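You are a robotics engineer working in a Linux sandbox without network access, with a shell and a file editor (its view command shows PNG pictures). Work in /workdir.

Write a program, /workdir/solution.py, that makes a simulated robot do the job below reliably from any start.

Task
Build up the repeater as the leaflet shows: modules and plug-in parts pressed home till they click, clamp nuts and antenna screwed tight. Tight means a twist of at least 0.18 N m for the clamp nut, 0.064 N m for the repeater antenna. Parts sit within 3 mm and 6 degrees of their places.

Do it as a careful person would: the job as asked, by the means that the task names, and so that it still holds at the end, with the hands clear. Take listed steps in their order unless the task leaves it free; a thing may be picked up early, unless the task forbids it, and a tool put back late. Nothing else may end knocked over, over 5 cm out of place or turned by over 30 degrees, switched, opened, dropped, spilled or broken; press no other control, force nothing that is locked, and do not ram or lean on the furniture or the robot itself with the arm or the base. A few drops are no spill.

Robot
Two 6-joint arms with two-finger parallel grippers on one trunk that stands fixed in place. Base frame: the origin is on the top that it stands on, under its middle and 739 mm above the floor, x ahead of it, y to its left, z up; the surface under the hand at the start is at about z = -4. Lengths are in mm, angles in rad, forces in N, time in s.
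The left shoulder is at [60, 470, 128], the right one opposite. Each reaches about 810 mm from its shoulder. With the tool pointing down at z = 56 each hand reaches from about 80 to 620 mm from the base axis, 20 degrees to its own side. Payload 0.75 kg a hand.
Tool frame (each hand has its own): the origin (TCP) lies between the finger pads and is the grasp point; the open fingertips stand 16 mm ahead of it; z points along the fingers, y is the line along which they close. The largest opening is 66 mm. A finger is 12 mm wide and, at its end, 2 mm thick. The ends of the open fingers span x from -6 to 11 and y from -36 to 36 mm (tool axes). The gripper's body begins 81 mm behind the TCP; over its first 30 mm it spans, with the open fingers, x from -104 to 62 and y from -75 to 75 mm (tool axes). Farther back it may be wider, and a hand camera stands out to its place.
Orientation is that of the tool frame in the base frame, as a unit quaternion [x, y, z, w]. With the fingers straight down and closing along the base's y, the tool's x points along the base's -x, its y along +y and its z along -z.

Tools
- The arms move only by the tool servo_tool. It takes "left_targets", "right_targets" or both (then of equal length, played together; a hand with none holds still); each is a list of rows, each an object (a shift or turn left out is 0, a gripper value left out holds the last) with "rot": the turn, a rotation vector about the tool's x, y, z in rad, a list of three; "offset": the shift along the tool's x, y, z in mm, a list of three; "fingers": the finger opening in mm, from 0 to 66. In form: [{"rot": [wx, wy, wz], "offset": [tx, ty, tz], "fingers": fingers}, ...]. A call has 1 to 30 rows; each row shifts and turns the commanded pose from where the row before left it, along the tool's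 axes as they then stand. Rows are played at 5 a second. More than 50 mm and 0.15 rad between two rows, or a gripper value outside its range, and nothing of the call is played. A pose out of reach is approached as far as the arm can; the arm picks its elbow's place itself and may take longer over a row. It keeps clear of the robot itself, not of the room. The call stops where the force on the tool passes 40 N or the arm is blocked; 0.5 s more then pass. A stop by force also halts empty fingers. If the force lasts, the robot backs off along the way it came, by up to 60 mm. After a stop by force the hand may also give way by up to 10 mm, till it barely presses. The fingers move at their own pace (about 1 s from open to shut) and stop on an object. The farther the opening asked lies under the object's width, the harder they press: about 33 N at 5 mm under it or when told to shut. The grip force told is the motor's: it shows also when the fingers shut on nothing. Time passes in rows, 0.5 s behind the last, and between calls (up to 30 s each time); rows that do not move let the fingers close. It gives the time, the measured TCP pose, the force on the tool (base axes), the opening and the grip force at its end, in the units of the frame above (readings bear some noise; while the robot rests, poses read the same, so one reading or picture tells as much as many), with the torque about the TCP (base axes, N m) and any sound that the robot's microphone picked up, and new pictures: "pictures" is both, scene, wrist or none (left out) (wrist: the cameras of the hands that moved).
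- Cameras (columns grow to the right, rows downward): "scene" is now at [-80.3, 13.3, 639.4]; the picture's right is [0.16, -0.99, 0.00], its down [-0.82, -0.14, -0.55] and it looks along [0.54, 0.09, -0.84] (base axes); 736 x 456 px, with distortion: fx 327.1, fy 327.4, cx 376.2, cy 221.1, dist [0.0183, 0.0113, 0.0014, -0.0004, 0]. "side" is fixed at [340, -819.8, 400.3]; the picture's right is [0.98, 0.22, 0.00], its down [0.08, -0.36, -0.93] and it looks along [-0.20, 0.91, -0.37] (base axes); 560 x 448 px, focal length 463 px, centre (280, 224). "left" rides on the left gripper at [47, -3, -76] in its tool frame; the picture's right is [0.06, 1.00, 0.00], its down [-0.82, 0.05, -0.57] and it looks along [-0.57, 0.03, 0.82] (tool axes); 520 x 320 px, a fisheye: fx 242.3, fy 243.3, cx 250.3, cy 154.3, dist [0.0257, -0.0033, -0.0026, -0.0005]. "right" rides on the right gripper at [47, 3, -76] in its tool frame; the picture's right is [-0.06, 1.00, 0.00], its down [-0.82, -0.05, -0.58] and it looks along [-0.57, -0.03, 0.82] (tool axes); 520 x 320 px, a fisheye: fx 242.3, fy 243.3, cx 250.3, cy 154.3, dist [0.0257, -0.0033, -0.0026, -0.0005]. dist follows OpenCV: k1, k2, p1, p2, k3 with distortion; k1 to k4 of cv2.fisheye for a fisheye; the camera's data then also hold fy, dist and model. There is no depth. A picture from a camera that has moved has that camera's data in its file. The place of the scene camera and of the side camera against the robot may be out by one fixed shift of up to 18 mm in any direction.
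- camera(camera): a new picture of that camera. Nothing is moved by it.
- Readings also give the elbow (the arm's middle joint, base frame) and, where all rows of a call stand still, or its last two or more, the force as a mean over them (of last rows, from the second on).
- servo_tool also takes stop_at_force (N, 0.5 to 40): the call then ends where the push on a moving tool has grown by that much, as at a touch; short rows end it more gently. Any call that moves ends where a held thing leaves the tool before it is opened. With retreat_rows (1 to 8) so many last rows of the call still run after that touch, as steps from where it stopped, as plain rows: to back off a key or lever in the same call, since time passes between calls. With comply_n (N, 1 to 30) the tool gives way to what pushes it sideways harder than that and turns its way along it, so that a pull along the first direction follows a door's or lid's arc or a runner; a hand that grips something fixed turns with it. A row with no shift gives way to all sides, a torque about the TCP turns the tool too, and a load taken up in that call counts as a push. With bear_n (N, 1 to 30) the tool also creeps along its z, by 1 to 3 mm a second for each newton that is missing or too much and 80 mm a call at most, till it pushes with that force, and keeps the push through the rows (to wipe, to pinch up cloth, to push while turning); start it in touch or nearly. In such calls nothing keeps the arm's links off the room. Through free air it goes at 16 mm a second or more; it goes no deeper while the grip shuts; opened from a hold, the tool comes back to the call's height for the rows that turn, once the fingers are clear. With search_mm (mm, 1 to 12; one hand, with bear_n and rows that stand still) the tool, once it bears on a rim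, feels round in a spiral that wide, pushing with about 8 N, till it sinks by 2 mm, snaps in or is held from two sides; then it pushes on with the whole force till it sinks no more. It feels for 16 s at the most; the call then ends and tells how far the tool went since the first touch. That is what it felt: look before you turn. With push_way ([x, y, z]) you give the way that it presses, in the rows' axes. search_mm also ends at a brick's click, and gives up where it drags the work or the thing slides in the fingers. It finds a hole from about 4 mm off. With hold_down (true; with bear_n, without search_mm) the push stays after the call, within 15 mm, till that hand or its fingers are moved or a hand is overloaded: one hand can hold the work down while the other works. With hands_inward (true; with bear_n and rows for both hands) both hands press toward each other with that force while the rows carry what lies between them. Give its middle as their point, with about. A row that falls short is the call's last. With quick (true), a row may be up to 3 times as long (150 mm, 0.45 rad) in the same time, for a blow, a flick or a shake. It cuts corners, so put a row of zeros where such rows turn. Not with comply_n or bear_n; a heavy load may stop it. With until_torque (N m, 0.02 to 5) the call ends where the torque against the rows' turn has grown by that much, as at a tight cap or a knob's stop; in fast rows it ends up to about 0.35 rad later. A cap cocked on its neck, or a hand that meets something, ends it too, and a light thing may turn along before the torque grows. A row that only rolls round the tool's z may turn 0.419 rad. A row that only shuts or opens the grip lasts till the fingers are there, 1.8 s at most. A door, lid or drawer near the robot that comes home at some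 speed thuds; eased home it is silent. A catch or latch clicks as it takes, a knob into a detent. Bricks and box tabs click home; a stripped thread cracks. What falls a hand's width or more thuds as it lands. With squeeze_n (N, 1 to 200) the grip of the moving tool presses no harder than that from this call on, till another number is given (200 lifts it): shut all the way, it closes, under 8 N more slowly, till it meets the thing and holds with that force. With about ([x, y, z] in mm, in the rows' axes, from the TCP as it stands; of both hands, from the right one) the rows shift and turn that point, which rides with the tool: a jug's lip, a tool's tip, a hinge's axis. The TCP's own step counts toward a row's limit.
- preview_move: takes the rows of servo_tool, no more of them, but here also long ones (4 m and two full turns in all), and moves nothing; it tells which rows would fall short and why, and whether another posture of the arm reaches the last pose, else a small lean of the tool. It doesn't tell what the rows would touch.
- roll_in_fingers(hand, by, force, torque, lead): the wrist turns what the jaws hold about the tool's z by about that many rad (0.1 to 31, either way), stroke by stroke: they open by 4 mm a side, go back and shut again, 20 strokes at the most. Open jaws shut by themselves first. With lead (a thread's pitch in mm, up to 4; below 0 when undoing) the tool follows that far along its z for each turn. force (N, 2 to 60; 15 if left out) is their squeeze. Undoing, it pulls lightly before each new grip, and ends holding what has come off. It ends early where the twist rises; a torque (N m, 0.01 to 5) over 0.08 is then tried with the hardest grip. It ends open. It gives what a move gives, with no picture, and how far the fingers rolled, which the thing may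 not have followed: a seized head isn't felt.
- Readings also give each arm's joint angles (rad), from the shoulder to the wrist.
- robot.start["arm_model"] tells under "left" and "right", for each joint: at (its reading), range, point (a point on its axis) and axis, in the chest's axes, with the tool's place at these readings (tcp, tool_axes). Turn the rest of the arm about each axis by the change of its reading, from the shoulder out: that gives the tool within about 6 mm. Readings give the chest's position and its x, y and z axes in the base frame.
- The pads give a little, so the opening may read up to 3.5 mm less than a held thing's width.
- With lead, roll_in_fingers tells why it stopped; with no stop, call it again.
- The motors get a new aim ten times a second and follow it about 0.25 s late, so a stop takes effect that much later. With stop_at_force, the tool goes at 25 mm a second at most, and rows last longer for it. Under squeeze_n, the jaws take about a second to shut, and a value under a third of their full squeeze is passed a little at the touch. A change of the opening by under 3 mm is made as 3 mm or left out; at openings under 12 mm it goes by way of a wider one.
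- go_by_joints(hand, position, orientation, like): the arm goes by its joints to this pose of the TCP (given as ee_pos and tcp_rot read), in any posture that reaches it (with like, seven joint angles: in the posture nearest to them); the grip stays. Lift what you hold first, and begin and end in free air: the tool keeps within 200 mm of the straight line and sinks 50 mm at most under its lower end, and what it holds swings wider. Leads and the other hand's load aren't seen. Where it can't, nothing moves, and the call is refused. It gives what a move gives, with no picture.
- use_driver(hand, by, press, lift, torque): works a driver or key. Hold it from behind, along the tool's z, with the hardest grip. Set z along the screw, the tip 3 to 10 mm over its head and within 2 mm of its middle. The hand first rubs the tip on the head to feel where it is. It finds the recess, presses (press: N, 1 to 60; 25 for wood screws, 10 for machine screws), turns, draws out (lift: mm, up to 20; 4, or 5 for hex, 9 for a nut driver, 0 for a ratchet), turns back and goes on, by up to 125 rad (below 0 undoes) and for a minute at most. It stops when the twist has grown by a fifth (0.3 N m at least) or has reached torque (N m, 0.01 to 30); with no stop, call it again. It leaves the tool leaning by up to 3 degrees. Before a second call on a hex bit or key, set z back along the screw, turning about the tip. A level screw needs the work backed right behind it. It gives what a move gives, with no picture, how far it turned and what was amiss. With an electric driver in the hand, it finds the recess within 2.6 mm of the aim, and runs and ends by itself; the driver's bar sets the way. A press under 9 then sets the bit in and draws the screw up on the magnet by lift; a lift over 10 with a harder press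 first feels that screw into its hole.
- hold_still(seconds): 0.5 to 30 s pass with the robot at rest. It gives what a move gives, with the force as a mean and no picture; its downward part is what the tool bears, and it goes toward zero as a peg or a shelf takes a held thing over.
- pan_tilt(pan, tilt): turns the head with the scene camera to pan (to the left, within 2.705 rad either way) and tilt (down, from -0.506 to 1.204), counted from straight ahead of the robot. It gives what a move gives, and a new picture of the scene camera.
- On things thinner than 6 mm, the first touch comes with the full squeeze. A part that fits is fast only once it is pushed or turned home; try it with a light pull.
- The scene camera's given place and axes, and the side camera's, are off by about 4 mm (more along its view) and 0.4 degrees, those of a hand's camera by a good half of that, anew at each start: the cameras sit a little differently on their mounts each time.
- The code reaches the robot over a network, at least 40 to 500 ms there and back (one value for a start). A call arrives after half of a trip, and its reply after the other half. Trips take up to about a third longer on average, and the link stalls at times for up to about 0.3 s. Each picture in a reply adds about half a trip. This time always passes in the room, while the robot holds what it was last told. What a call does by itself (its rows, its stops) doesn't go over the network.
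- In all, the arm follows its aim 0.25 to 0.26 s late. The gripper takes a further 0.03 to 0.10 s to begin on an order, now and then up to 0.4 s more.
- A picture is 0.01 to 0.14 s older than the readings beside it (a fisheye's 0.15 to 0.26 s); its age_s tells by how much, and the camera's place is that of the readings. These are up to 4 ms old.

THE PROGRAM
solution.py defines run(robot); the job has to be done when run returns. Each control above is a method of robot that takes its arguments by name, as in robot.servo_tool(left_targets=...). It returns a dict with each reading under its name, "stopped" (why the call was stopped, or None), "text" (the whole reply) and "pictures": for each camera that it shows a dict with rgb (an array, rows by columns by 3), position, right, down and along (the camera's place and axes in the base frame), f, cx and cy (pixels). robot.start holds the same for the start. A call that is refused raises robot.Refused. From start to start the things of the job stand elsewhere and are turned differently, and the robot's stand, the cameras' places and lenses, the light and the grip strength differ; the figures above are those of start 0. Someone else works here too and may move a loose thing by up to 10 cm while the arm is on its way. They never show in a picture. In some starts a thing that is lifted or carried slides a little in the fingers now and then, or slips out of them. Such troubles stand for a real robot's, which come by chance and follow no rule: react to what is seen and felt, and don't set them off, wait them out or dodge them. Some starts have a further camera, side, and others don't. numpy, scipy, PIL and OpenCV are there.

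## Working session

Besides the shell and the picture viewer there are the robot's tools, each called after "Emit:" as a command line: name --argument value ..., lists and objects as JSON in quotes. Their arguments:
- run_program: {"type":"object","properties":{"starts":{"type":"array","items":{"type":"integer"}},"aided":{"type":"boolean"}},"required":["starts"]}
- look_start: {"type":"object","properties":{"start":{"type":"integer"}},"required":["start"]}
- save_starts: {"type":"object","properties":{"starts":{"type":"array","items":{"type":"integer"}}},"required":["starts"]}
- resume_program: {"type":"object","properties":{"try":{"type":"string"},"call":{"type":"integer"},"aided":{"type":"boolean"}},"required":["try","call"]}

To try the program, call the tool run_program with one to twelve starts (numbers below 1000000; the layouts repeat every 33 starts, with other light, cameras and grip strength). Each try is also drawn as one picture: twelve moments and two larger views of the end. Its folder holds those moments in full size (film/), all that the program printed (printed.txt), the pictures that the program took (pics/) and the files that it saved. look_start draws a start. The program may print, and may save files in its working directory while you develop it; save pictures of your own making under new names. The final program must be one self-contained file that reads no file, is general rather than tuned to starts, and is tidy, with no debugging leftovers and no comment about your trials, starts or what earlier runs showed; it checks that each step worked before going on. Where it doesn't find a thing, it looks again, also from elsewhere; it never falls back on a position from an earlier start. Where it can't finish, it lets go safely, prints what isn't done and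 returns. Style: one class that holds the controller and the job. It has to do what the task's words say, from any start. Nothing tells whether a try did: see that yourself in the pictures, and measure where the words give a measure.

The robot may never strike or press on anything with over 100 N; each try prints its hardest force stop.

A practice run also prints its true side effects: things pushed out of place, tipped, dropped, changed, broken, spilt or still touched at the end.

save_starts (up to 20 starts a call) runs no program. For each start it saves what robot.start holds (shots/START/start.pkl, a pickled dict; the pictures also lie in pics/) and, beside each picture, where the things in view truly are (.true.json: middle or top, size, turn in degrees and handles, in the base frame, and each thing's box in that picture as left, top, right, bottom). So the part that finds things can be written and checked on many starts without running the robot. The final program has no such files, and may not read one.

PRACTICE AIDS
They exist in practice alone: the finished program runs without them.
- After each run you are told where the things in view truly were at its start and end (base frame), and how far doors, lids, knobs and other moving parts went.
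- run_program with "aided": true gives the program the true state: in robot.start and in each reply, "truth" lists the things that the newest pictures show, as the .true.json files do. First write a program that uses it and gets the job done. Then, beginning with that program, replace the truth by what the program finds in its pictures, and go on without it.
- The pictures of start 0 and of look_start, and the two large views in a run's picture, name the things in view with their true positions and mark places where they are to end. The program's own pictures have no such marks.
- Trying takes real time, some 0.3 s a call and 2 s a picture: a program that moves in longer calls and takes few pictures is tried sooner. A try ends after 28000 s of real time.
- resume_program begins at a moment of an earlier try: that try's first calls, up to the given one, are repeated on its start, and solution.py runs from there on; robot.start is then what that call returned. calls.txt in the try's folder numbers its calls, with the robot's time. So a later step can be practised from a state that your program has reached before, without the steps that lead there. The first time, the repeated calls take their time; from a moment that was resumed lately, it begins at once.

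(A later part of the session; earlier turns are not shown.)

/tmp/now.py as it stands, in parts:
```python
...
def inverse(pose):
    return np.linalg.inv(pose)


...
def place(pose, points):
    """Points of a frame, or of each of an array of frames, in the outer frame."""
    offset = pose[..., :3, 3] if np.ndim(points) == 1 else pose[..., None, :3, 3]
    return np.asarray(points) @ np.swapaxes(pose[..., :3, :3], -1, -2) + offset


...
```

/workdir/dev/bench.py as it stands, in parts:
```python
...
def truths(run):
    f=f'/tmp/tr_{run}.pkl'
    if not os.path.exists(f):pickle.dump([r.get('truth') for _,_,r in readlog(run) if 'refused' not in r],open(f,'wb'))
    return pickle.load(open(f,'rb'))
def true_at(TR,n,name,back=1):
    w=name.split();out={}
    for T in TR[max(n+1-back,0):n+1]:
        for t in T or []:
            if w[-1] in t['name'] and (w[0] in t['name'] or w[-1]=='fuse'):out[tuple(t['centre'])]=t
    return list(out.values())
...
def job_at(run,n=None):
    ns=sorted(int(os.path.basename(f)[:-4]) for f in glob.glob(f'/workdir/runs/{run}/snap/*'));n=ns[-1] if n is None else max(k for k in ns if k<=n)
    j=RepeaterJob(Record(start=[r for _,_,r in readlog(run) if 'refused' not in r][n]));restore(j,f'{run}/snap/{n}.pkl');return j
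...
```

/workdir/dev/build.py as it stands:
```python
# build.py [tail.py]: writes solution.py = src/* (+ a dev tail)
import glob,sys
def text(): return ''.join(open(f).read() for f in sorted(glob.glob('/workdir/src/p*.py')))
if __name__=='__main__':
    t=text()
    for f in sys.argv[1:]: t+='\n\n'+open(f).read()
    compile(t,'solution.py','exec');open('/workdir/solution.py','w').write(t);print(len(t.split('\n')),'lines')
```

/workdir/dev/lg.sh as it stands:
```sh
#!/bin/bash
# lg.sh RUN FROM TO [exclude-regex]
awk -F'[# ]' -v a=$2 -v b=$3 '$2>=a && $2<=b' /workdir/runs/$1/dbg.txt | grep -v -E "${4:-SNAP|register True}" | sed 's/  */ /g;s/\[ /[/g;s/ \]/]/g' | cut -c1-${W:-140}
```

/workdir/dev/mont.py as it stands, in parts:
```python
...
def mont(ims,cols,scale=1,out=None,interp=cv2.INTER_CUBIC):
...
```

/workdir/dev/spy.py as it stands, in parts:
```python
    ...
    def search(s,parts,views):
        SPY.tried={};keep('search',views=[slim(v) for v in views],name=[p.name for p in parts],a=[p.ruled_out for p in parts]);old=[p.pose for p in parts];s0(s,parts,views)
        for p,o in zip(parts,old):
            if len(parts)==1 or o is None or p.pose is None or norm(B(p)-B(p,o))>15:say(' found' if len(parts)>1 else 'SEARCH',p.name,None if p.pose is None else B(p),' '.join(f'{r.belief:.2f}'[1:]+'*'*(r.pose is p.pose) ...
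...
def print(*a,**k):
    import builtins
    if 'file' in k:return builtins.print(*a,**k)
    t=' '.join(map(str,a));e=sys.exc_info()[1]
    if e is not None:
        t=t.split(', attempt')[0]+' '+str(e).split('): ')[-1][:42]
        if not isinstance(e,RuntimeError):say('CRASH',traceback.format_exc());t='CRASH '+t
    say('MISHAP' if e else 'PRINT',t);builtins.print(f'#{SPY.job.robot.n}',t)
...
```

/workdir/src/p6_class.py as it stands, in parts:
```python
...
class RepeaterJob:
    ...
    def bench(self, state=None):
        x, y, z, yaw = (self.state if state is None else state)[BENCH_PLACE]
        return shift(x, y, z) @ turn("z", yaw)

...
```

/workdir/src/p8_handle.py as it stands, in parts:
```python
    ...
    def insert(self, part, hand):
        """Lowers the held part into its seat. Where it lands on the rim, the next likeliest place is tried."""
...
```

View /workdir/v/a.png

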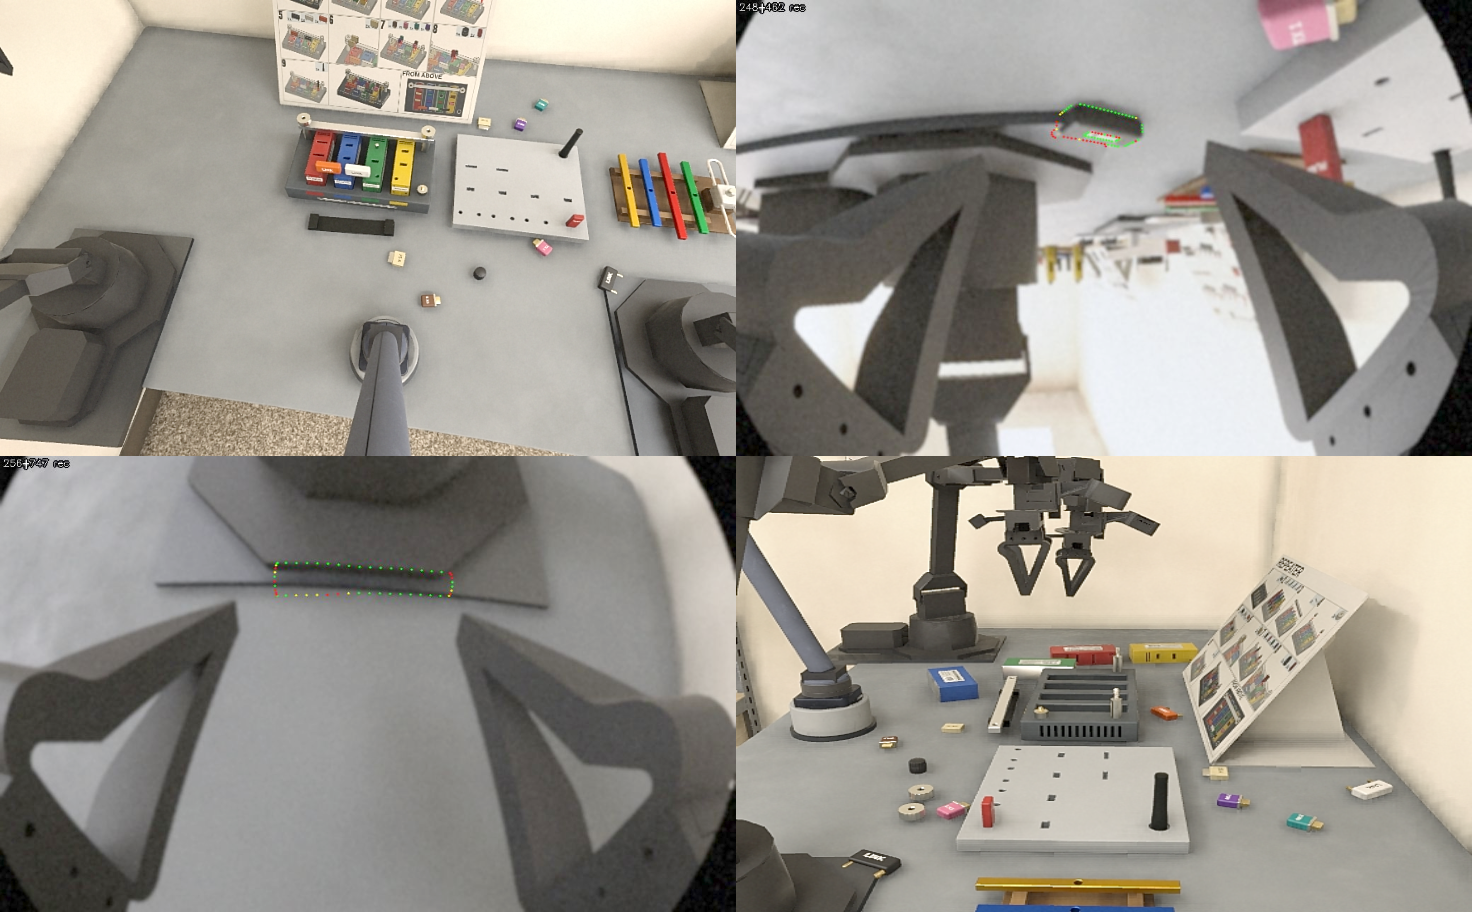

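```bash
cd /workdir && cat dev/bench.py dev/harness.py dev/ed.py; python - <<'E'
import re,glob,collections,numpy as np
# accepted inspect beliefs (the last inspect before a PLAN)
d=collections.defaultdict(list)
for f in sorted(glob.glob('runs/02[28]_*/dbg.txt')):
    last=None
    for l in open(f):
        m=re.search(r'inspect (.*) (left|right) ([\d.]+) ',l)
        if m:last=(m[1].split()[-1] if 'black' not in m[1] else 'black',float(m[3]))
        elif 'PLAN' in l and last:d[last[0]].append(last[1]);last=None
for k,v in d.items():print(k,len(v),sorted(v)[:14],np.median(v))
E
```

```text
from harness import *
import re,glob
def job_of(d):
    j=RepeaterJob(Record(start=None));j.state=np.r_[d['state'],0,0,0][:34]
    for p,(T,s) in zip(j.parts,d['parts']):p.pose,p.seated=T,s
    return j
def truths(run):
    f=f'/tmp/tr_{run}.pkl'
    if not os.path.exists(f):pickle.dump([r.get('truth') for _,_,r in readlog(run) if 'refused' not in r],open(f,'wb'))
    return pickle.load(open(f,'rb'))
def true_at(TR,n,name,back=1):
    w=name.split();out={}
    for T in TR[max(n+1-back,0):n+1]:
        for t in T or []:
            if w[-1] in t['name'] and (w[0] in t['name'] or w[-1]=='fuse'):out[tuple(t['centre'])]=t
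    return list(out.values())
def runs(pat):return sorted(os.path.basename(f) for p in pat.split(',') for f in glob.glob(f'/workdir/runs/{p}*'))
def job_at(run,n=None):
    ns=sorted(int(os.path.basename(f)[:-4]) for f in glob.glob(f'/workdir/runs/{run}/snap/*'));n=ns[-1] if n is None else max(k for k in ns if k<=n)
    j=RepeaterJob(Record(start=[r for _,_,r in readlog(run) if 'refused' not in r][n]));restore(j,f'{run}/snap/{n}.pkl');return j
def named(j,name):return [p for p in j.parts if name in p.name][0]
import os,sys
os.environ.setdefault('OPENBLAS_NUM_THREADS','1');sys.path.insert(0,'/workdir/dev')
import build
_f=f'/tmp/built_{os.getpid()%7}.py';open(_f,'w').write(build.text())
exec(compile(build.text(),_f,'exec'))
exec(compile(open('/workdir/dev/tools.py').read(),'/workdir/dev/tools.py','exec'))
def sub(f,a,b,n=1):
    f='/workdir/'+f if '/' in f else __import__('glob').glob(f'/workdir/src/{f}_*.py')[0]
    t=open(f).read();assert t.count(a)>=1,('missing',a[:60]);assert n==0 or t.count(a)==n,(t.count(a),a[:60]);open(f,'w').write(t.replace(a,b))
def swap(f,name,new):
    """replace def name (function or method) by new text"""
    import re
    f='/workdir/'+f if '/' in f else __import__('glob').glob(f'/workdir/src/{f}_*.py')[0]
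    L=open(f).read().split('\n');i=[k for k,l in enumerate(L) if re.match(rf'(    )?def {name}\(',l)];assert len(i)==1,(name,i);i=i[0]
    ind=len(L[i])-len(L[i].lstrip());k=i+1
    while k<len(L) and (not L[k].strip() or len(L[k])-len(L[k].lstrip())>ind):k+=1
    while not L[k-1].strip():k-=1
    new=new.strip('\n').split('\n') if new.strip() else []
    if not new:
        while k<len(L)-1 and not L[k].strip():k+=1
    open(f,'w').write('\n'.join(L[:i]+new+L[k:]))
module 79 [0.84, 0.87, 0.87, 0.87, 0.87, 0.87, 0.87, 0.88, 0.88, 0.88, 0.89, 0.89, 0.89, 0.89] 0.92
bar 20 [0.95, 0.95, 0.96, 0.96, 0.96, 0.96, 0.96, 0.96, 0.97, 0.97, 0.97, 0.97, 0.97, 0.97] 0.97
nut 45 [0.74, 0.79, 0.86, 0.86, 0.87, 0.87, 0.9, 0.92, 0.92, 0.92, 0.93, 0.93, 0.93, 0.93] 0.94
link 40 [0.78, 0.84, 0.84, 0.84, 0.85, 0.85, 0.85, 0.85, 0.86, 0.86, 0.86, 0.86, 0.86, 0.86] 0.88
black 19 [0.58, 0.6, 0.73, 0.74, 0.78, 0.82, 0.83, 0.83, 0.83, 0.84, 0.85, 0.86, 0.86, 0.86] 0.84
fuse 38 [0.79, 0.8, 0.83, 0.83, 0.83, 0.84, 0.84, 0.84, 0.85, 0.85, 0.85, 0.86, 0.87, 0.88] 0.91
crystal 116 [0.58, 0.59, 0.59, 0.61, 0.66, 0.74, 0.76, 0.77, 0.77, 0.77, 0.78, 0.79, 0.79, 0.79] 0.85
knob 19 [0.32, 0.61, 0.62, 0.74, 0.79, 0.8, 0.81, 0.82, 0.84, 0.85, 0.86, 0.86, 0.87, 0.89] 0.85
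key 26 [0.62, 0.62, 0.64, 0.64, 0.66, 0.66, 0.68, 0.73, 0.75, 0.85, 0.87, 0.88, 0.88, 0.89] 0.885
antenna 27 [0.56, 0.57, 0.58, 0.58, 0.58, 0.59, 0.61, 0.62, 0.63, 0.63, 0.72, 0.75, 0.77, 0.77] 0.77
```

```bash
cd /workdir && python dev/sum.py . 028_start2{31,33,35,44,45,46,47} | grep -E '!|drag|survey|lay_down|SEARCH' | cut -c1-900
```

```text
231#0 looking round: survey 81s 
231#559 purple crystal: i91 NOPLAN plan_drag i0 SEARCH i91 Prw20 30>30 Plw20 -38>52 SLID1/1 (-0.1,-0.4 h3.1 f10) <snap> H13:2 128s 
231#709 antenna: i84 i77 Prw12 -15>-15 (0.5,1.5 h2.3 f9) (-0.4,-0.5 h6.4 f6) (0.2,-1.6 h6.6 f12) (0.5,1.5 h1.9 f7) (1.2,0.8 h5.3 f4) !antenna it does not stand in its seat i94 s.04F s.04F s.04F s.04T s.07T 200s 
233#0 looking round: survey 82s 
233#138 transmitter module: i99 i93 i87 i87 Plw60 20>-70 !held thing left the tool; the commande i99 i94 i91 Plw60 20>-70 Plw32 50>-40 set1 (-0.2,0.7 h18.5 f2) p6:10 p8:9 p13:9 <snap> p18:0 159s 
233#699 squelch knob: i79 Prw20 8>7 SLID1/0 SLID1/1 (-0.6,-0.2 h-0.2 f6) H13:-0 H18:-1 H23:-1 (-0.7,-0.5 h-0.7 f4) !lch knob it does not stand in its seat i64 i54 i59 p6:2 p8:2 p13:2 <snap> p18:1 102s 
233#736 plan key: i89 i94 Prw18 -0>0 (0.3,0.9 h7.6 f14) (0.6,0.6 h7.3 f13) (-0.9,-0.9 h5.5 f17) H13:6 H18:6 H23:6 (-0.7,-1.1 h5.3 f6) p6:3 p8:0 p10:-5 !plan key it does not click i76 i66 Prw18 -27>-22 (-0.3,0.1 h5.6 f14) H13:6 H18:6 H23:3 <snap> H25:-0 169s 
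235#0 looking round: survey 78s 
235#207 left clamp nut: i25 SEARCH i93 i95 Prw25 0>0 SLID1/0 Plw25 -22>-22 (0.2,-0.0 h6.4 f15) s.11F s.11F s.11F s.11F s.11F s.11F s.11F s.11T s.19T 214s 
235#309 right clamp nut: i95 i95 Prw25 -15>-15 SLID1/0 SLID1/1 (0.4,-0.5 h6.9 f12) set2 !ight clamp nut the fingers are blocked i93 set-1 s.11F s.11F s.11F s.11F s.11F s.11F s.11T s.19F s.19F s.19T 212s 
235#589 purple crystal: i88 NOPLAN plan_drag i5 SEARCH i82 NOPLAN plan_drag i4 SEARCH i87 NOPLAN plan_drag i3 SEARCH i88 NOPLAN plan_drag i2 SEARCH i80 NOPLAN plan_drag i4 SEARCH i84 NOPLAN plan_drag i5 SEARCH i79 i84 NOPLAN plan_drag i78 !le crystal no grasp leads to its place i85 NOPLAN plan_drag i86 Plw20 0>0 Plw20 -45>45 SLID0/1 (-0.3,-0.1 h1.8 f7) H13:1 <snap> H18:0 411s 
235#790 plan key: i88 i87 Prw9 -30>-30 (0.2,0.0 h4.8 f7) H13:4 H18:4 H23:4 (-1.3,-0.0 h5.3 f2) p6:6 p11:6 p16:4 p18:4 p23:4 p28:3 !plan key it does not click i73 i75 Plw18 -38>-30 (0.6,0.3 h5.9 f10) H13:6 H18:5 <snap> H23:1 142s 
244#0 looking round: survey 77s 
244#182 clamp bar: i96 Plw16 -10>-10 SLID11/0 (0.2,0.7 h14.5 f12) (-10.9,-0.3 h15.7 f8) SLID1/3 (10.5,-1.6 h10.5 f4) (-1.0,0.1 h14.2 f9) (2.4,-0.6 h14.6 f3) (0.4,-0.4 h13.8 f5) !clamp bar it does not go in lay_down i97 Plw16 -10>-10 (0.1,0.5 h17.1 f14) (0.1,-1.0 h17.2 f11) (1.4,-0.3 h13.2 f3) 156s 
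244#259 left clamp nut: i3 SEARCH i96 i95 Prw25 45>45 (0.4,0.4 h7.2 f5) s.11F s.11F s.11F s.11F s.11F s.11F s.11F s.11T s.19T 201s 
245#0 looking round: survey 80s 
245#144 transmitter module: i12 SEARCH i94 i88 Plw32 -0>0 (0.4,0.6 h18.1 f1) p6:11 p8:9 p13:8 <snap> p18:-1 63s 
245#272 right clamp nut: i92 i94 Prw25 -7>-7 !right clamp nut it is not where it was i94 i94 Prw25 -30>-30 (1.1,1.9 h8.5 f11) (-1.9,-2.0 h8.8 f12) (-0.2,-1.7 h7.2 f6) (-1.3,0.9 h9.4 f8) (0.6,0.9 h9.5 f9) (-0.1,0.6 h9.5 f12) ! force on the tool passed its limit at lay_down i98 i97 Prw25 -7>-7 SLID1/0 SLID2/6 (0.4,1.2 h8.7 f9) (-0.3,-0.2 h6.3 f3) set-4 s.11F s.11F s.11F s.11F s.11F s.11F s.11T s.19F s.19T 303s 
246#0 looking round: survey 79s 
246#361 orange link: i89 NOPLAN plan_drag i90 Prw44 -38>52 (-0.2,-0.4 h1.4 f7) H13:1 <snap> H18:-0 69s 
246#517 purple crystal: i89 NOPLAN plan_drag i89 Prw20 0>0 Prw20 -45>45 SLID1/1 (-0.5,0.7 h0.8 f10) <snap> H13:-0 85s 
247#0 looking round: survey 78s 
247#20 power module: i99 i98 i95 Plw60 20>-70 !held thing left the tool; the commande i7 SEARCH survey SEARCH i31 SEARCH !power module it is not seen i32 survey SEARCH i6 SEARCH !power module it is not seen i95 Plw16 -0>0 i97 i96 Plw25 -0>0 SLID1/0 SLID0/0 i89 Prw44 7>8 i79 Prw20 -0>0 SLID1/1 survey SEARCH i13 SEARCH !power module it is not seen i90 Prw44 8>8 i84 SEARCH Plw26 0>0 survey SEARCH i98 i87 i97 i95 Plw60 20>-60 Plw32 50>-40 SLID1/0 (0.6,-1.6 h19.3 f1) p6:11 p8:11 p13:9 <snap> p18:1 811s 
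247#271 control module: i97 i92 i87 i84 NOPLAN plan_drag i97 i89 Plw60 40>-50 Plw32 50>-40 (0.9,0.9 h19.5 f2) p6:12 p8:11 p13:9 <snap> p18:1 133s 
247#371 left clamp nut: i96 i97 Plw25 -23>-22 ! force on the tool passed its limit at lay_down SLID3/5 i97 i97 Plw25 -0>0 SLID1/1 (0.2,-0.5 h5.5 f11) s.11F s.11F s.11F s.11F s.11F s.11F s.11F s.11T s.19T 212s 
```

```bash
cd /workdir && W=170 dev/lg.sh 028_start247 24 75 | cut -c1-170 | head -50; W=170 dev/lg.sh 028_start233 143 156; cat dev/t44.py
```

```text
#24 111 inspect power module left 0.95 True [-453. 3. 16.] [1. -0. -0.] [0.99, 0.97, 0.87]
#24 111 PLAN power module left w60 c6.5 g0.0 20>-70 [-280. 0. 60.]
#25 116 pick 0.98/106 [-0.4 -2. -0.5 -0.1 -0.1 0.3]
#28 121 fingers 0 -> 59.7 off [-0.3 0.4 0.6] moved [-0.1 0.3 -0.5] 24.9
#29 124 grip 0.92/108 [0.5 0.4 -0.1 0.2 -0.3 -0.2]
#30 130 servo_tool: stopped in row 22 (left hand): the held thing left the tool; | stopped in row 22 (left hand): the held thing left the tool; the commanded pose is now 
#30 130 MISHAP power module the held thing left the tool; the commande
#33 138 inspect power module left 0.07 False [-304. 11. 30.] [0. -0. 1.] [0.1]
#33 138 SEARCH power module None .12 .22 .10
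#33 138 CALL survey
#50 203 found power module [-299. 128. 60.] .05 .21 .17 .65*
#50 203 found transmitter module [-328. 84. 60.] .38 .62 .77* .62 .27 .11 .05 .12 .35 .26
#50 203 found squelch knob [343. -188. 21.] .42 .37 .54 .18 .49 .59 .38 .62 .22 .05 .28 .17 .40 .38 .36 .38 .33 .35 .32 .38 .30 .38 .38 .33 .32 .18 .73* .62 .23 .23 .00 .
#50 203 SEARCH power module [-310. 93. 31.] .68 .91*
#51 229 inspect power module left 0.31 False [-310. 91. 180.] [-0. -1. 0.] [0.33]
#51 229 SEARCH power module None .38 .17 .06 .02
#51 229 MISHAP power module it is not seen
#54 240 inspect transmitter module left 0.32 False [-327. 100. 16.] [1. -0. -0.] [0.44]
#54 240 CALL survey
#71 311 found power module None .13 .33 .05 .09 .06 .00
#71 311 found transmitter module [-304. 98. 17.] .56* .56 .49 .56 .06 .00 .37 .18 .16 .07
#71 311 found squelch knob [438. -128. 20.] .64* .65 .21 .27 .38 .38 .32 .27 .34 .38 .28 .32 .30 .18 .27 .24 .31 .31 .31 .40 .35 .37 .26 .27 .24 .17 .32 .39 .23 .10 .22 .
#71 311 SEARCH power module [-276. 91. 62.] .05 .07 .15 .70* .06 .00 .06 .00 .06 .00 .11 .09
#72 341 inspect power module left 0.06 False [-288. 106. 93.] [-0. -1. 0.] [0.21]
#72 341 SEARCH power module None .05 .07 .06 .00 .06 .00 .06 .00 .08 .11
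#72 341 MISHAP power module it is not seen
#74 350 inspect clamp bar left 0.95 True [14. -178. 18.] [-0. 0. 1.] [0.95]
#74 350 PLAN clamp bar left w16 c5.1 g0.3 -0>0 [-160. -260. 5.]
#75 355 pick 0.95/32 [-0.6 0.1 0.4 -0. 0.1 -0.]
#144 440 inspect transmitter module left 0.87 True [-238. -191. 16.] [1. 0. -0.] [0.87, 0.78, 0.96]
#144 440 PLAN transmitter module left w60 c5.3 g0.0 20>-70 [-320. 140. 60.]
#145 448 pick 0.99/104 [0.4 0.3 -1. -0. -0.2 0.3]
#148 453 fingers 0 -> 59.7 off [0.1 0.2 -0.2] moved [0.1 0.1 -0.1] 32.7
#149 456 servo_tool: stopped in row 9 (left hand): the held thing left the tool; | stopped in row 9 (left hand): the held thing left the tool; the commanded pose is now t
#149 456 MISHAP transmitter module the held thing left the tool; the commande
#152 460 inspect transmitter module left 0.99 False [-237. -193. 16.] [-1. 0. -0.] [0.99]
#153 465 inspect transmitter module left 0.94 False [-237. -194. 16.] [1. 0. -0.] [0.99, 0.88]
#154 472 inspect transmitter module left 0.91 True [-237. -193. 16.] [1. 0. -0.] [0.99, 0.88, 0.87]
#154 472 PLAN transmitter module left w60 c5.9 g0.6 20>-70 [-320. 140. 60.]
#155 478 pick 0.99/104 [0.4 -0. -0.2 0.1 -0.2 0.3]
from bench import *
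run=sys.argv[1];L=[x for x in readlog(run) if 'refused' not in x[2]];a,b=map(int,sys.argv[2:4]);j=job_at(run,a)
for n in range(a,b+1):
    j.reading=r=L[n][2];h='left' if 'left_targets' in L[n][1] or L[n][1].get('hand')=='left' else 'right';T=j.tool(h);rows=L[n][1].get(h+'_targets',[])
    print(n,h,len(rows),'cmd',(T[:3,:3]@sum((np.array(x.get('offset',[0,0,0])) for x in rows),np.zeros(3))).round(1),'at',T[:3,3].round(1),j.joints(h).round(3)[:3],r[h+'_contact_force'],j.opening(h))
```

```bash
cd /workdir && ls runs/028_start247/pics | grep png | sed -n 15,60p | tr '\n' ' '; cat > dev/tr.py <<'E'
# tr.py RUN name a b : truth track
from bench import *
run,name,a,b=sys.argv[1:5];TR=truths(run);j=job_at(run,int(a));last=None
for n in range(int(a),int(b)+1):
    for t in true_at(TR,n,name):
        s=(place(inverse(j.bench()),np.array(t['centre'])).round().tolist(),t.get('size'),t.get('turn',t.get('yaw_deg')))
        if s!=last:print(n,*s)
        last=s
E
cd dev; python tr.py 028_start247 "power module" 20 180;python tr.py 028_start247 "transmitter module" 20 180
```

```text
027_left.png 029_left.png 030_left.png 032_left.png 035_left.png 037_left.png 042_left.png 044_left.png 048_left.png 051_scene.png 053_right.png 054_right.png 056_right.png 057_right.png 058_right.png 063_left.png 064_left.png 067_left.png 068_left.png 069_left.png 071_left.png 072_left.png 076_left.png 079_scene.png 080_right.png 081_right.png 083_right.png 085_right.png 086_right.png 090_left.png 092_left.png 093_left.png 095_left.png 096_left.png 097_left.png 098_left.png 101_left.png 102_left.png 107_left.png 108_left.png 118_right.png 119_right.png 124_left.png 128_left.png 131_left.png 139_right.png 20 [-451.0, 7.0, 16.0] [32.0, 120.0, 60.0] None
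28 [-452.0, 6.0, 16.0] [32.0, 120.0, 60.0] None
29 [-452.0, 6.0, 89.0] [32.0, 120.0, 60.0] None
30 [-271.0, 92.0, 62.0] [32.0, 120.0, 60.0] None
174 [-204.0, 102.0, 36.0] [32.0, 120.0, 60.0] None
178 [-203.0, 101.0, 36.0] [32.0, 120.0, 60.0] None
179 [-203.0, 100.0, 36.0] [32.0, 120.0, 60.0] None
20 [-301.0, 98.0, 16.0] [32.0, 120.0, 60.0] None
30 [-300.0, 99.0, 16.0] [32.0, 120.0, 60.0] None
175 [-301.0, 96.0, 16.0] [32.0, 120.0, 60.0] None
177 [-301.0, 95.0, 16.0] [32.0, 120.0, 60.0] None
178 [-300.0, 91.0, 16.0] [32.0, 120.0, 60.0] None
179 [-300.0, 87.0, 16.0] [32.0, 120.0, 60.0] None
```

```bash
cd /workdir && python - <<'E'
import cv2,numpy as np,sys
sys.path.insert(0,'dev');from mont import mont
P='runs/028_start247/pics/'
ims=[cv2.resize(cv2.imread(P+f+'.png'),(520,320)) for f in ['042_left','044_left','048_left','051_scene','071_left','072_left']]
mont(ims,3,1,'v/a.png')
E
```

```text
(no output)
```

View /workdir/v/a.png

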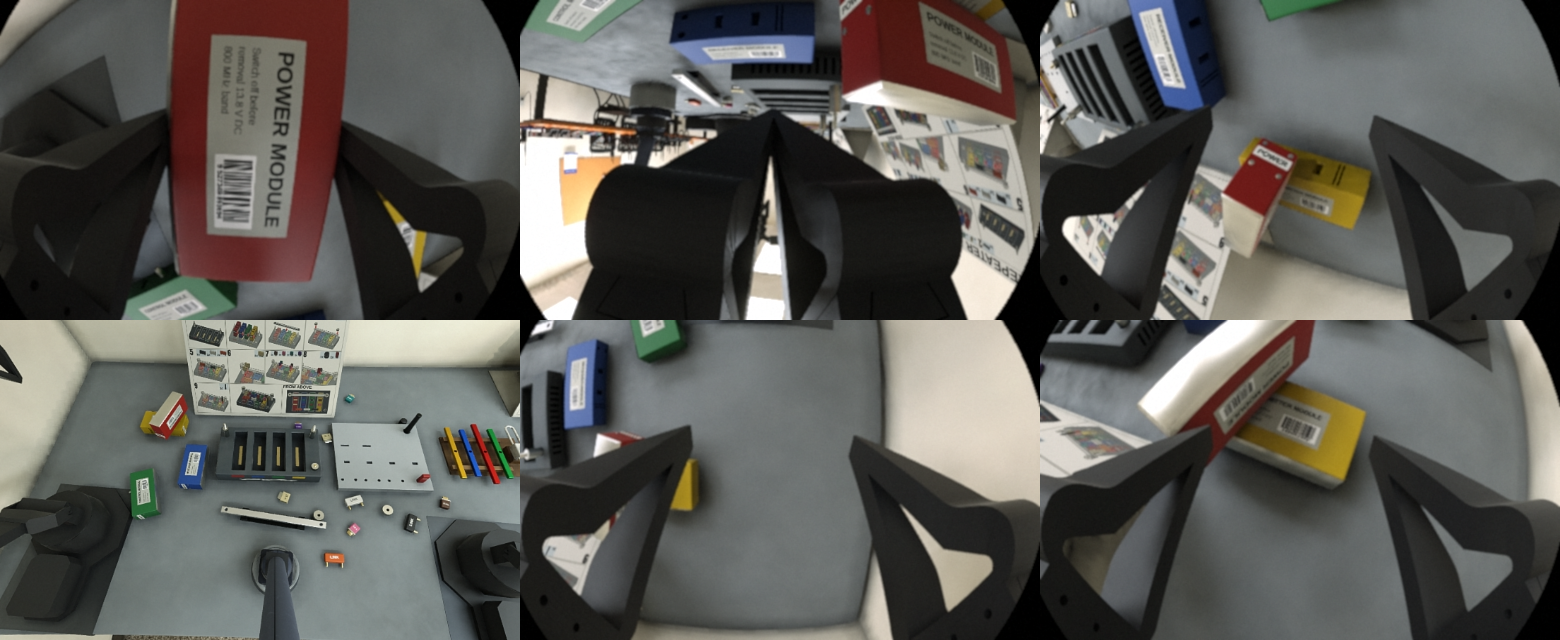

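```bash
cd /workdir && grep -h -c "left the tool" runs/02[028]_*/dbg.txt | tr '\n' ' '; grep "MISHAP.*left the tool\|MISHAP.*not seen in the fin" runs/0[12]*/dbg.txt | cut -c1-120; echo; grep -E "SLID" runs/028*/dbg.txt | python -c "
import sys,re,collections
c=collections.defaultdict(list)
for l in sys.stdin:
    v=[float(x) for x in re.findall(r'-?\d+\.\d*',l.split('[')[1])]
    if sum(x*x for x in v[:3])>12:c[l[14:17]].append(l.split('#')[1].split()[0])
print(dict(c))"; W=150 dev/lg.sh 028_start235 589 700 | grep -E "inspect|way|drag |PLAN|SEARCH" | cut -c1-130 | head -44
```

```text
0 0 0 0 0 0 0 0 0 0 0 2 4 0 0 0 6 0 2 0 0 0 0 2 0 0 runs/017_start101/dbg.txt:#123 442 MISHAP stopped in row 6 (left hand): the held thing left the tool; the commanded pose
runs/017_start107/dbg.txt:#332 902 MISHAP stopped in row 5 (left hand): the held thing left the tool; the commanded pose
runs/017_start107/dbg.txt:#629 1722 MISHAP stopped in row 3 (left hand): the held thing left the tool; the commanded pos
runs/017_start99/dbg.txt:#188 516 MISHAP stopped in row 10 (left hand): the held thing left the tool; the commanded pose
runs/020_start136/dbg.txt:#990 3191 MISHAP it is not seen in the fingers
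runs/022_start204/dbg.txt:#116 369 MISHAP control module the held thing left the tool; the commande
runs/022_start207/dbg.txt:#168 482 MISHAP clamp bar the held thing left the tool; the commande
runs/022_start207/dbg.txt:#320 790 MISHAP right clamp nut the held thing left the tool; the commande
runs/022_start223/dbg.txt:#125 356 MISHAP transmitter module the held thing left the tool; the commande
runs/022_start223/dbg.txt:#333 840 MISHAP right clamp nut the held thing left the tool; the commande
runs/022_start223/dbg.txt:#2739 7540 MISHAP plan key the held thing left the tool; the commande
runs/028_start233/dbg.txt:#149 456 MISHAP transmitter module the held thing left the tool; the commande
runs/028_start247/dbg.txt:#30 130 MISHAP power module the held thing left the tool; the commande

{'233': ['221', '484'], '235': ['422'], '244': ['80', '190', '570', '621'], '245': ['31', '126'], '246': ['43', '396'], '247': ['254', '590'], '256': ['61']}
#593 1512 inspect purple crystal right 0.88 True [97. 110. 5.] [-0. -1. -0.] [0.88]
#593 1512 NOPLAN purple crystal
#593 1512 way left [-11.2 119.5 0.] [-0.4 0. -0.9]
#598 1534 drag [-1.7 0.3 -1.1] [2.3 -1.6 3.8]
#599 1536 drag [-0.7 -0.9 1.2] [-1.3 1.5 10.]
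#601 1543 drag [-3.7 -1.8 -8.2] [10.6 -8.8 0.5]
#602 1544 drag [0.8 1.9 -1.1] [0.2 -0.5 -6.]
#604 1552 inspect purple crystal left 0.05 True [-10. 90. 6.] [-0. -1. 0.] [0.18]
#607 1564 SEARCH purple crystal [95. 109. 5.] .05 .01 .78* .78
#611 1582 inspect purple crystal right 0.82 True [95. 109. 5.] [-0. -1. -0.] [0.82]
#611 1582 NOPLAN purple crystal
#611 1582 way left [-8.4 89.6 0.] [-0.3 0. -1.]
#616 1605 drag [-1.2 -0. -2.7] [10.4 -11.6 6.1]
#617 1606 drag [-1.3 0.1 0.] [-7.9 8.8 6.8]
#618 1612 drag [-4.3 -1.3 -9.8] [11.4 -11.4 -1.1]
#619 1614 drag [1. -0.1 1.7] [0.1 -0.4 -4.8]
#620 1618 inspect purple crystal left 0.04 True [14. 90. 6.] [0. -1. 0.] [0.15]
#623 1630 SEARCH purple crystal [97. 114. 5.] .04 .05 .83*
#624 1633 inspect purple crystal left 0.87 True [97. 114. 5.] [0. -1. -0.] [0.87]
#624 1633 NOPLAN purple crystal
#624 1633 way left [-11.2 119.5 0.] [-0.4 0. -0.9]
#626 1643 drag [0.2 0.7 -0.6] [2.3 -2. 3.3]
#627 1645 drag [1.2 -0.7 0.9] [3.8 -1.7 8.2]
#629 1652 drag [-3.3 0.4 -8.6] [11. -8.7 -1.6]
#630 1654 drag [0.4 2.4 -0.7] [0. -0.2 -6.2]
#632 1661 inspect purple crystal left 0.03 True [-6. 90. 6.] [-0. -1. 0.] [0.1]
#635 1673 SEARCH purple crystal [94. 113. 6.] .01 .05 .78* .75 .08 .06
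#636 1677 inspect purple crystal left 0.88 True [94. 113. 5.] [0. -1. 0.] [0.88]
#636 1677 NOPLAN purple crystal
#636 1677 way left [-8.4 89.6 0.] [-0.4 0. -0.9]
#639 1688 drag [-0.4 0.7 -1.9] [8. -8.1 8.8]
#640 1690 drag [0. -0.4 0.5] [9.3 -8. 12.2]
#641 1695 drag [-4.4 -0.1 -9.3] [11.4 -10.4 -0.1]
#642 1696 drag [0.8 1.9 -0.9] [0. -0.7 -6.]
#643 1701 inspect purple crystal left 0.02 True [8. 89. 6.] [0. -1. 0.] [0.08]
#646 1713 SEARCH purple crystal [91. 111. 5.] .02 .02 .81*
#647 1715 inspect purple crystal left 0.80 True [92. 111. 6.] [0. -1. 0.] [0.8]
#647 1715 NOPLAN purple crystal
#647 1715 way left [-8.4 89.6 0.] [-0.4 0. -0.9]
#649 1724 drag [-1.1 1.1 -0.8] [2.7 -1.7 3.8]
#650 1726 drag [-0.6 0. 0.4] [3.2 -2.1 9.2]
#651 1731 drag [-5.2 1.4 -9.5] [10.8 -9.8 -0.8]
#652 1733 drag [-0.1 3.5 -0.7] [1.7 -1. -6.]
#654 1740 inspect purple crystal left 0.04 True [11. 90. 6.] [-0. -1. 0.] [0.15]
```

```bash
cd /workdir && W=170 dev/lg.sh 028_start247 376 386 | cut -c1-200; W=170 dev/lg.sh 028_start245 276 324 | cut -c1-170; cd dev; python cr.py 6 260 120+ 028_start235:purple:589:700:rec
```

```text
#377 1287 fingers 0 -> 24.8 off [0. 1.7 -1.1] moved [0.2 -0.5 -0.] 24.7
#378 1289 grip 0.91/50 [-0. -0.1 -0.5 -0.1 -0.2 0.]
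#380 1300 grip 0.94/51 [0.1 0.1 -0.4 -0.2 -0.2 0.]
#381 1301 grip 0.94/51 [0.1 0.1 -0.5 -0.1 -0.2 0.]
#383 1304 servo_tool: stopped in row 3 (left hand): the force on the tool passed i | stopped in row 3 (left hand): the force on the tool passed its limit at 40 N (the rea
#383 1304 MISHAP left clamp nut the force on the tool passed its limit at 
#385 1307 CALL lay_down
#276 724 inspect right clamp nut right 0.94 True [394. 29. 26.] [0. -0. 1.] [0.92, 0.93]
#276 724 PLAN right clamp nut right w25 c0.0 g0.0 -7>-7 seat
#277 728 pick 0.39/41 [-0.4 1.6 1.1 -0.1 0. -0.2]
#277 728 MISHAP right clamp nut it is not where it was
#279 730 fingers 66 -> 66.0 off [-0.2 -0.1 -0.] moved [0.1 0. 0.] 0.0
#281 736 inspect right clamp nut right 0.94 False [394. 29. 25.] [0. 0. 1.] [0.94]
#282 740 inspect right clamp nut right 0.94 True [394. 29. 26.] [0. -0. 1.] [0.93, 0.93]
#282 740 PLAN right clamp nut right w25 c0.3 g0.0 -30>-30 seat
#283 745 pick 0.68/35 [-0.7 -0.3 -0. -0. 0.3 0.5]
#286 750 fingers 0 -> 25.0 off [-0.2 -1.1 -0.8] moved [0.4 0. -0.9] 27.6
#287 752 grip 0.68/45 [-0.1 -0.3 -0.3 0.4 -0.3 -0.]
#289 763 grip 0.84/45 [-0.4 -0.6 -0. 0.5 -0.2 -0.]
#290 764 grip 0.82/45 [-0.4 -0.6 -0. 0.6 -0.1 0.]
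#293 769 grip 0.80/45 [-0.3 -0.5 -0. 0.2 0. 0.]
#293 769 miss [1.1 1.9 8.5 0.4 0. -0.] [2.6 7.3 11.3] out aim [0. 0.] lag [1. 2. 4.2]
#298 776 grip 0.83/45 [-0.3 -0.5 -0. 0.2 -0. 0.]
#298 776 miss [-1.9 -2. 8.8 0.4 -0.1 0.5] [3.5 11.1 11.8] out aim [0. -0.2] lag [-1.2 -0.7 2.1]
#303 783 grip 0.81/45 [-0. -0.2 0. 0.1 -0.1 -0.]
#303 783 miss [-0.2 -1.7 7.2 0.1 -0.1 -0.] [-4.1 -4.9 6.1] out aim [0. 0.] lag [-1.1 -1.9 0.3]
#308 789 grip 0.85/45 [0. -0.1 -0.5 0.3 -0.2 0.]
#308 789 miss [-1.3 0.9 9.4 0.2 0.1 -0.1] [1.8 5.4 7.7] out aim [0. 0.2] lag [-1.9 -0.1 2.9]
#313 797 grip 0.84/45 [0.1 -0.1 -0.4 0.1 -0.2 0.]
#313 797 miss [0.6 0.9 9.5 -0. 0.2 0.2] [1.9 7.4 8.9] out aim [0.5 0.2] lag [-1.4 0.1 2.]
#318 804 grip 0.81/44 [0.2 0.2 -0.5 -0.9 0.3 0.]
#318 804 miss [-0.1 0.6 9.5 0. 0.2 0.3] [4.6 11.7 11.8] out aim [-0.8 -0.5] lag [-0.8 0.5 2.2]
#322 809 servo_tool: stopped in row 3 (right hand): the force on the tool passed | stopped in row 3 (right hand): the force on the tool passed its limit at 40 N (the read
#322 809 MISHAP right clamp nut the force on the tool passed its limit at 
#324 812 CALL lay_down
17
```

View /workdir/v/a.png

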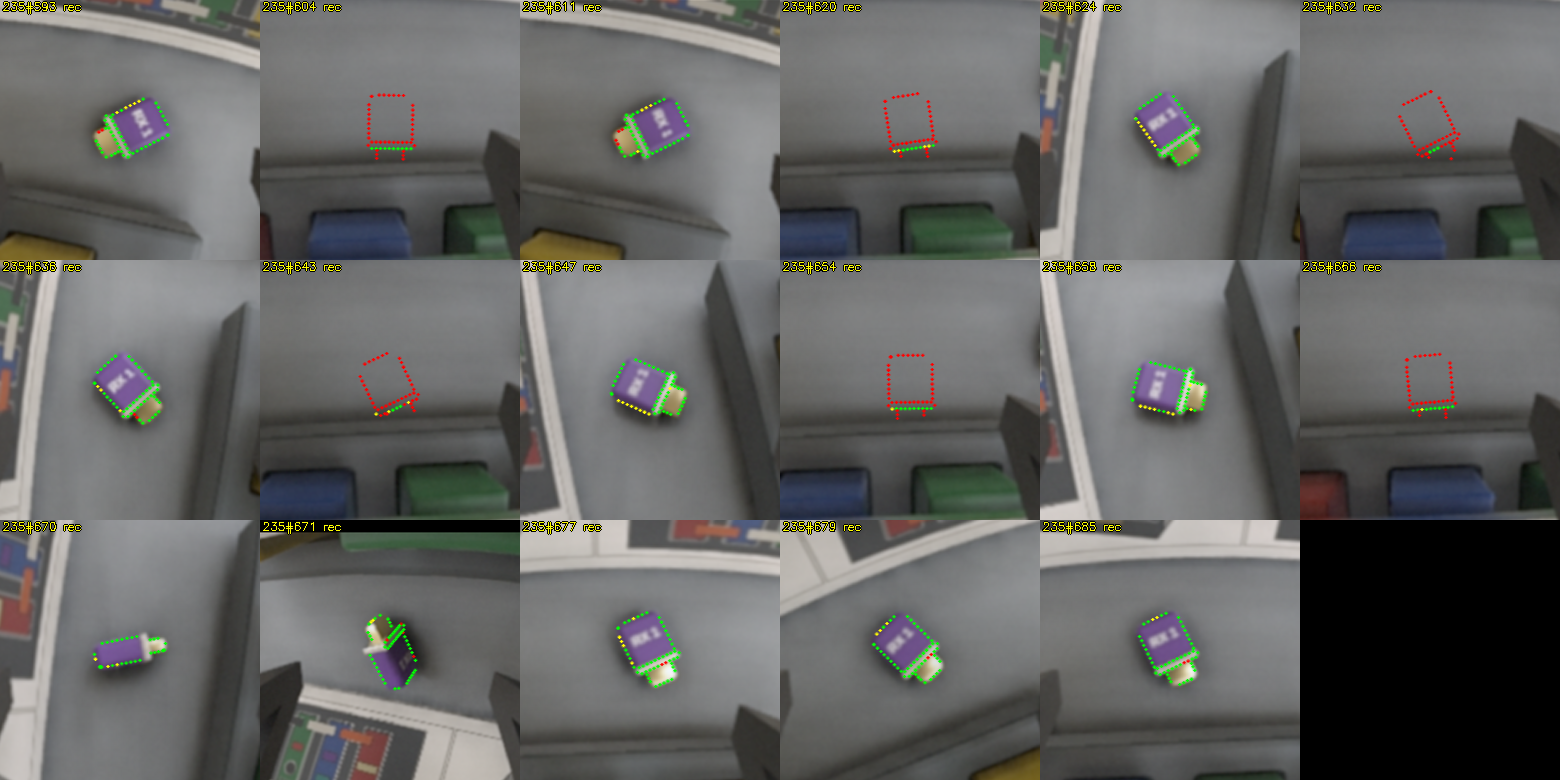

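```bash
cd /workdir && cat > dev/drags.py <<'E'
import re,glob,sys,numpy as np
num=lambda s:[float(x) for x in re.findall(r'-?\d+\.?\d*',s)]
for f in sorted(glob.glob(f'/workdir/runs/{sys.argv[1]}*/dbg.txt')):
    last=cur=None
    for l in open(f):
        m=re.match(r'#(\d+) \d+ +inspect (.*) (left|right) ([\d.]+) \w+ \[(.*?)\]',l)
        if m and float(m[4])>.55:
            p=np.array(num(m[5]))
            if cur:print(*cur,'moved',(p-last[1])[:2]);cur=None
            last=(m[2],p,m[1])
        elif ' way ' in l and last:v=num(l.split('way')[1]);cur=[f[14:17],f[23:26],last[2],last[0][:6],last[1][:2],l.split()[3][0],'way',np.round([-v[1],v[0]]),'row z',v[3:]]
        elif ' drag [' in l and cur:v=num(l.split('drag')[1]);cur.append(f'{v[2]:.0f}/{v[5]:.0f}')
E
python dev/drags.py 02
```

```text
Traceback (most recent call last):
  File "/workdir/dev/drags.py", line 11, in <module>
    elif ' way ' in l and last:v=num(l.split('way')[1]);cur=[f[14:17],f[23:26],last[2],last[0][:6],last[1][:2],l.split()[3][0],'way',np.round([-v[1],v[0]]),'row z',v[3:]]
                                                                                                                                                ~^^^
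IndexError: list index out of range
```

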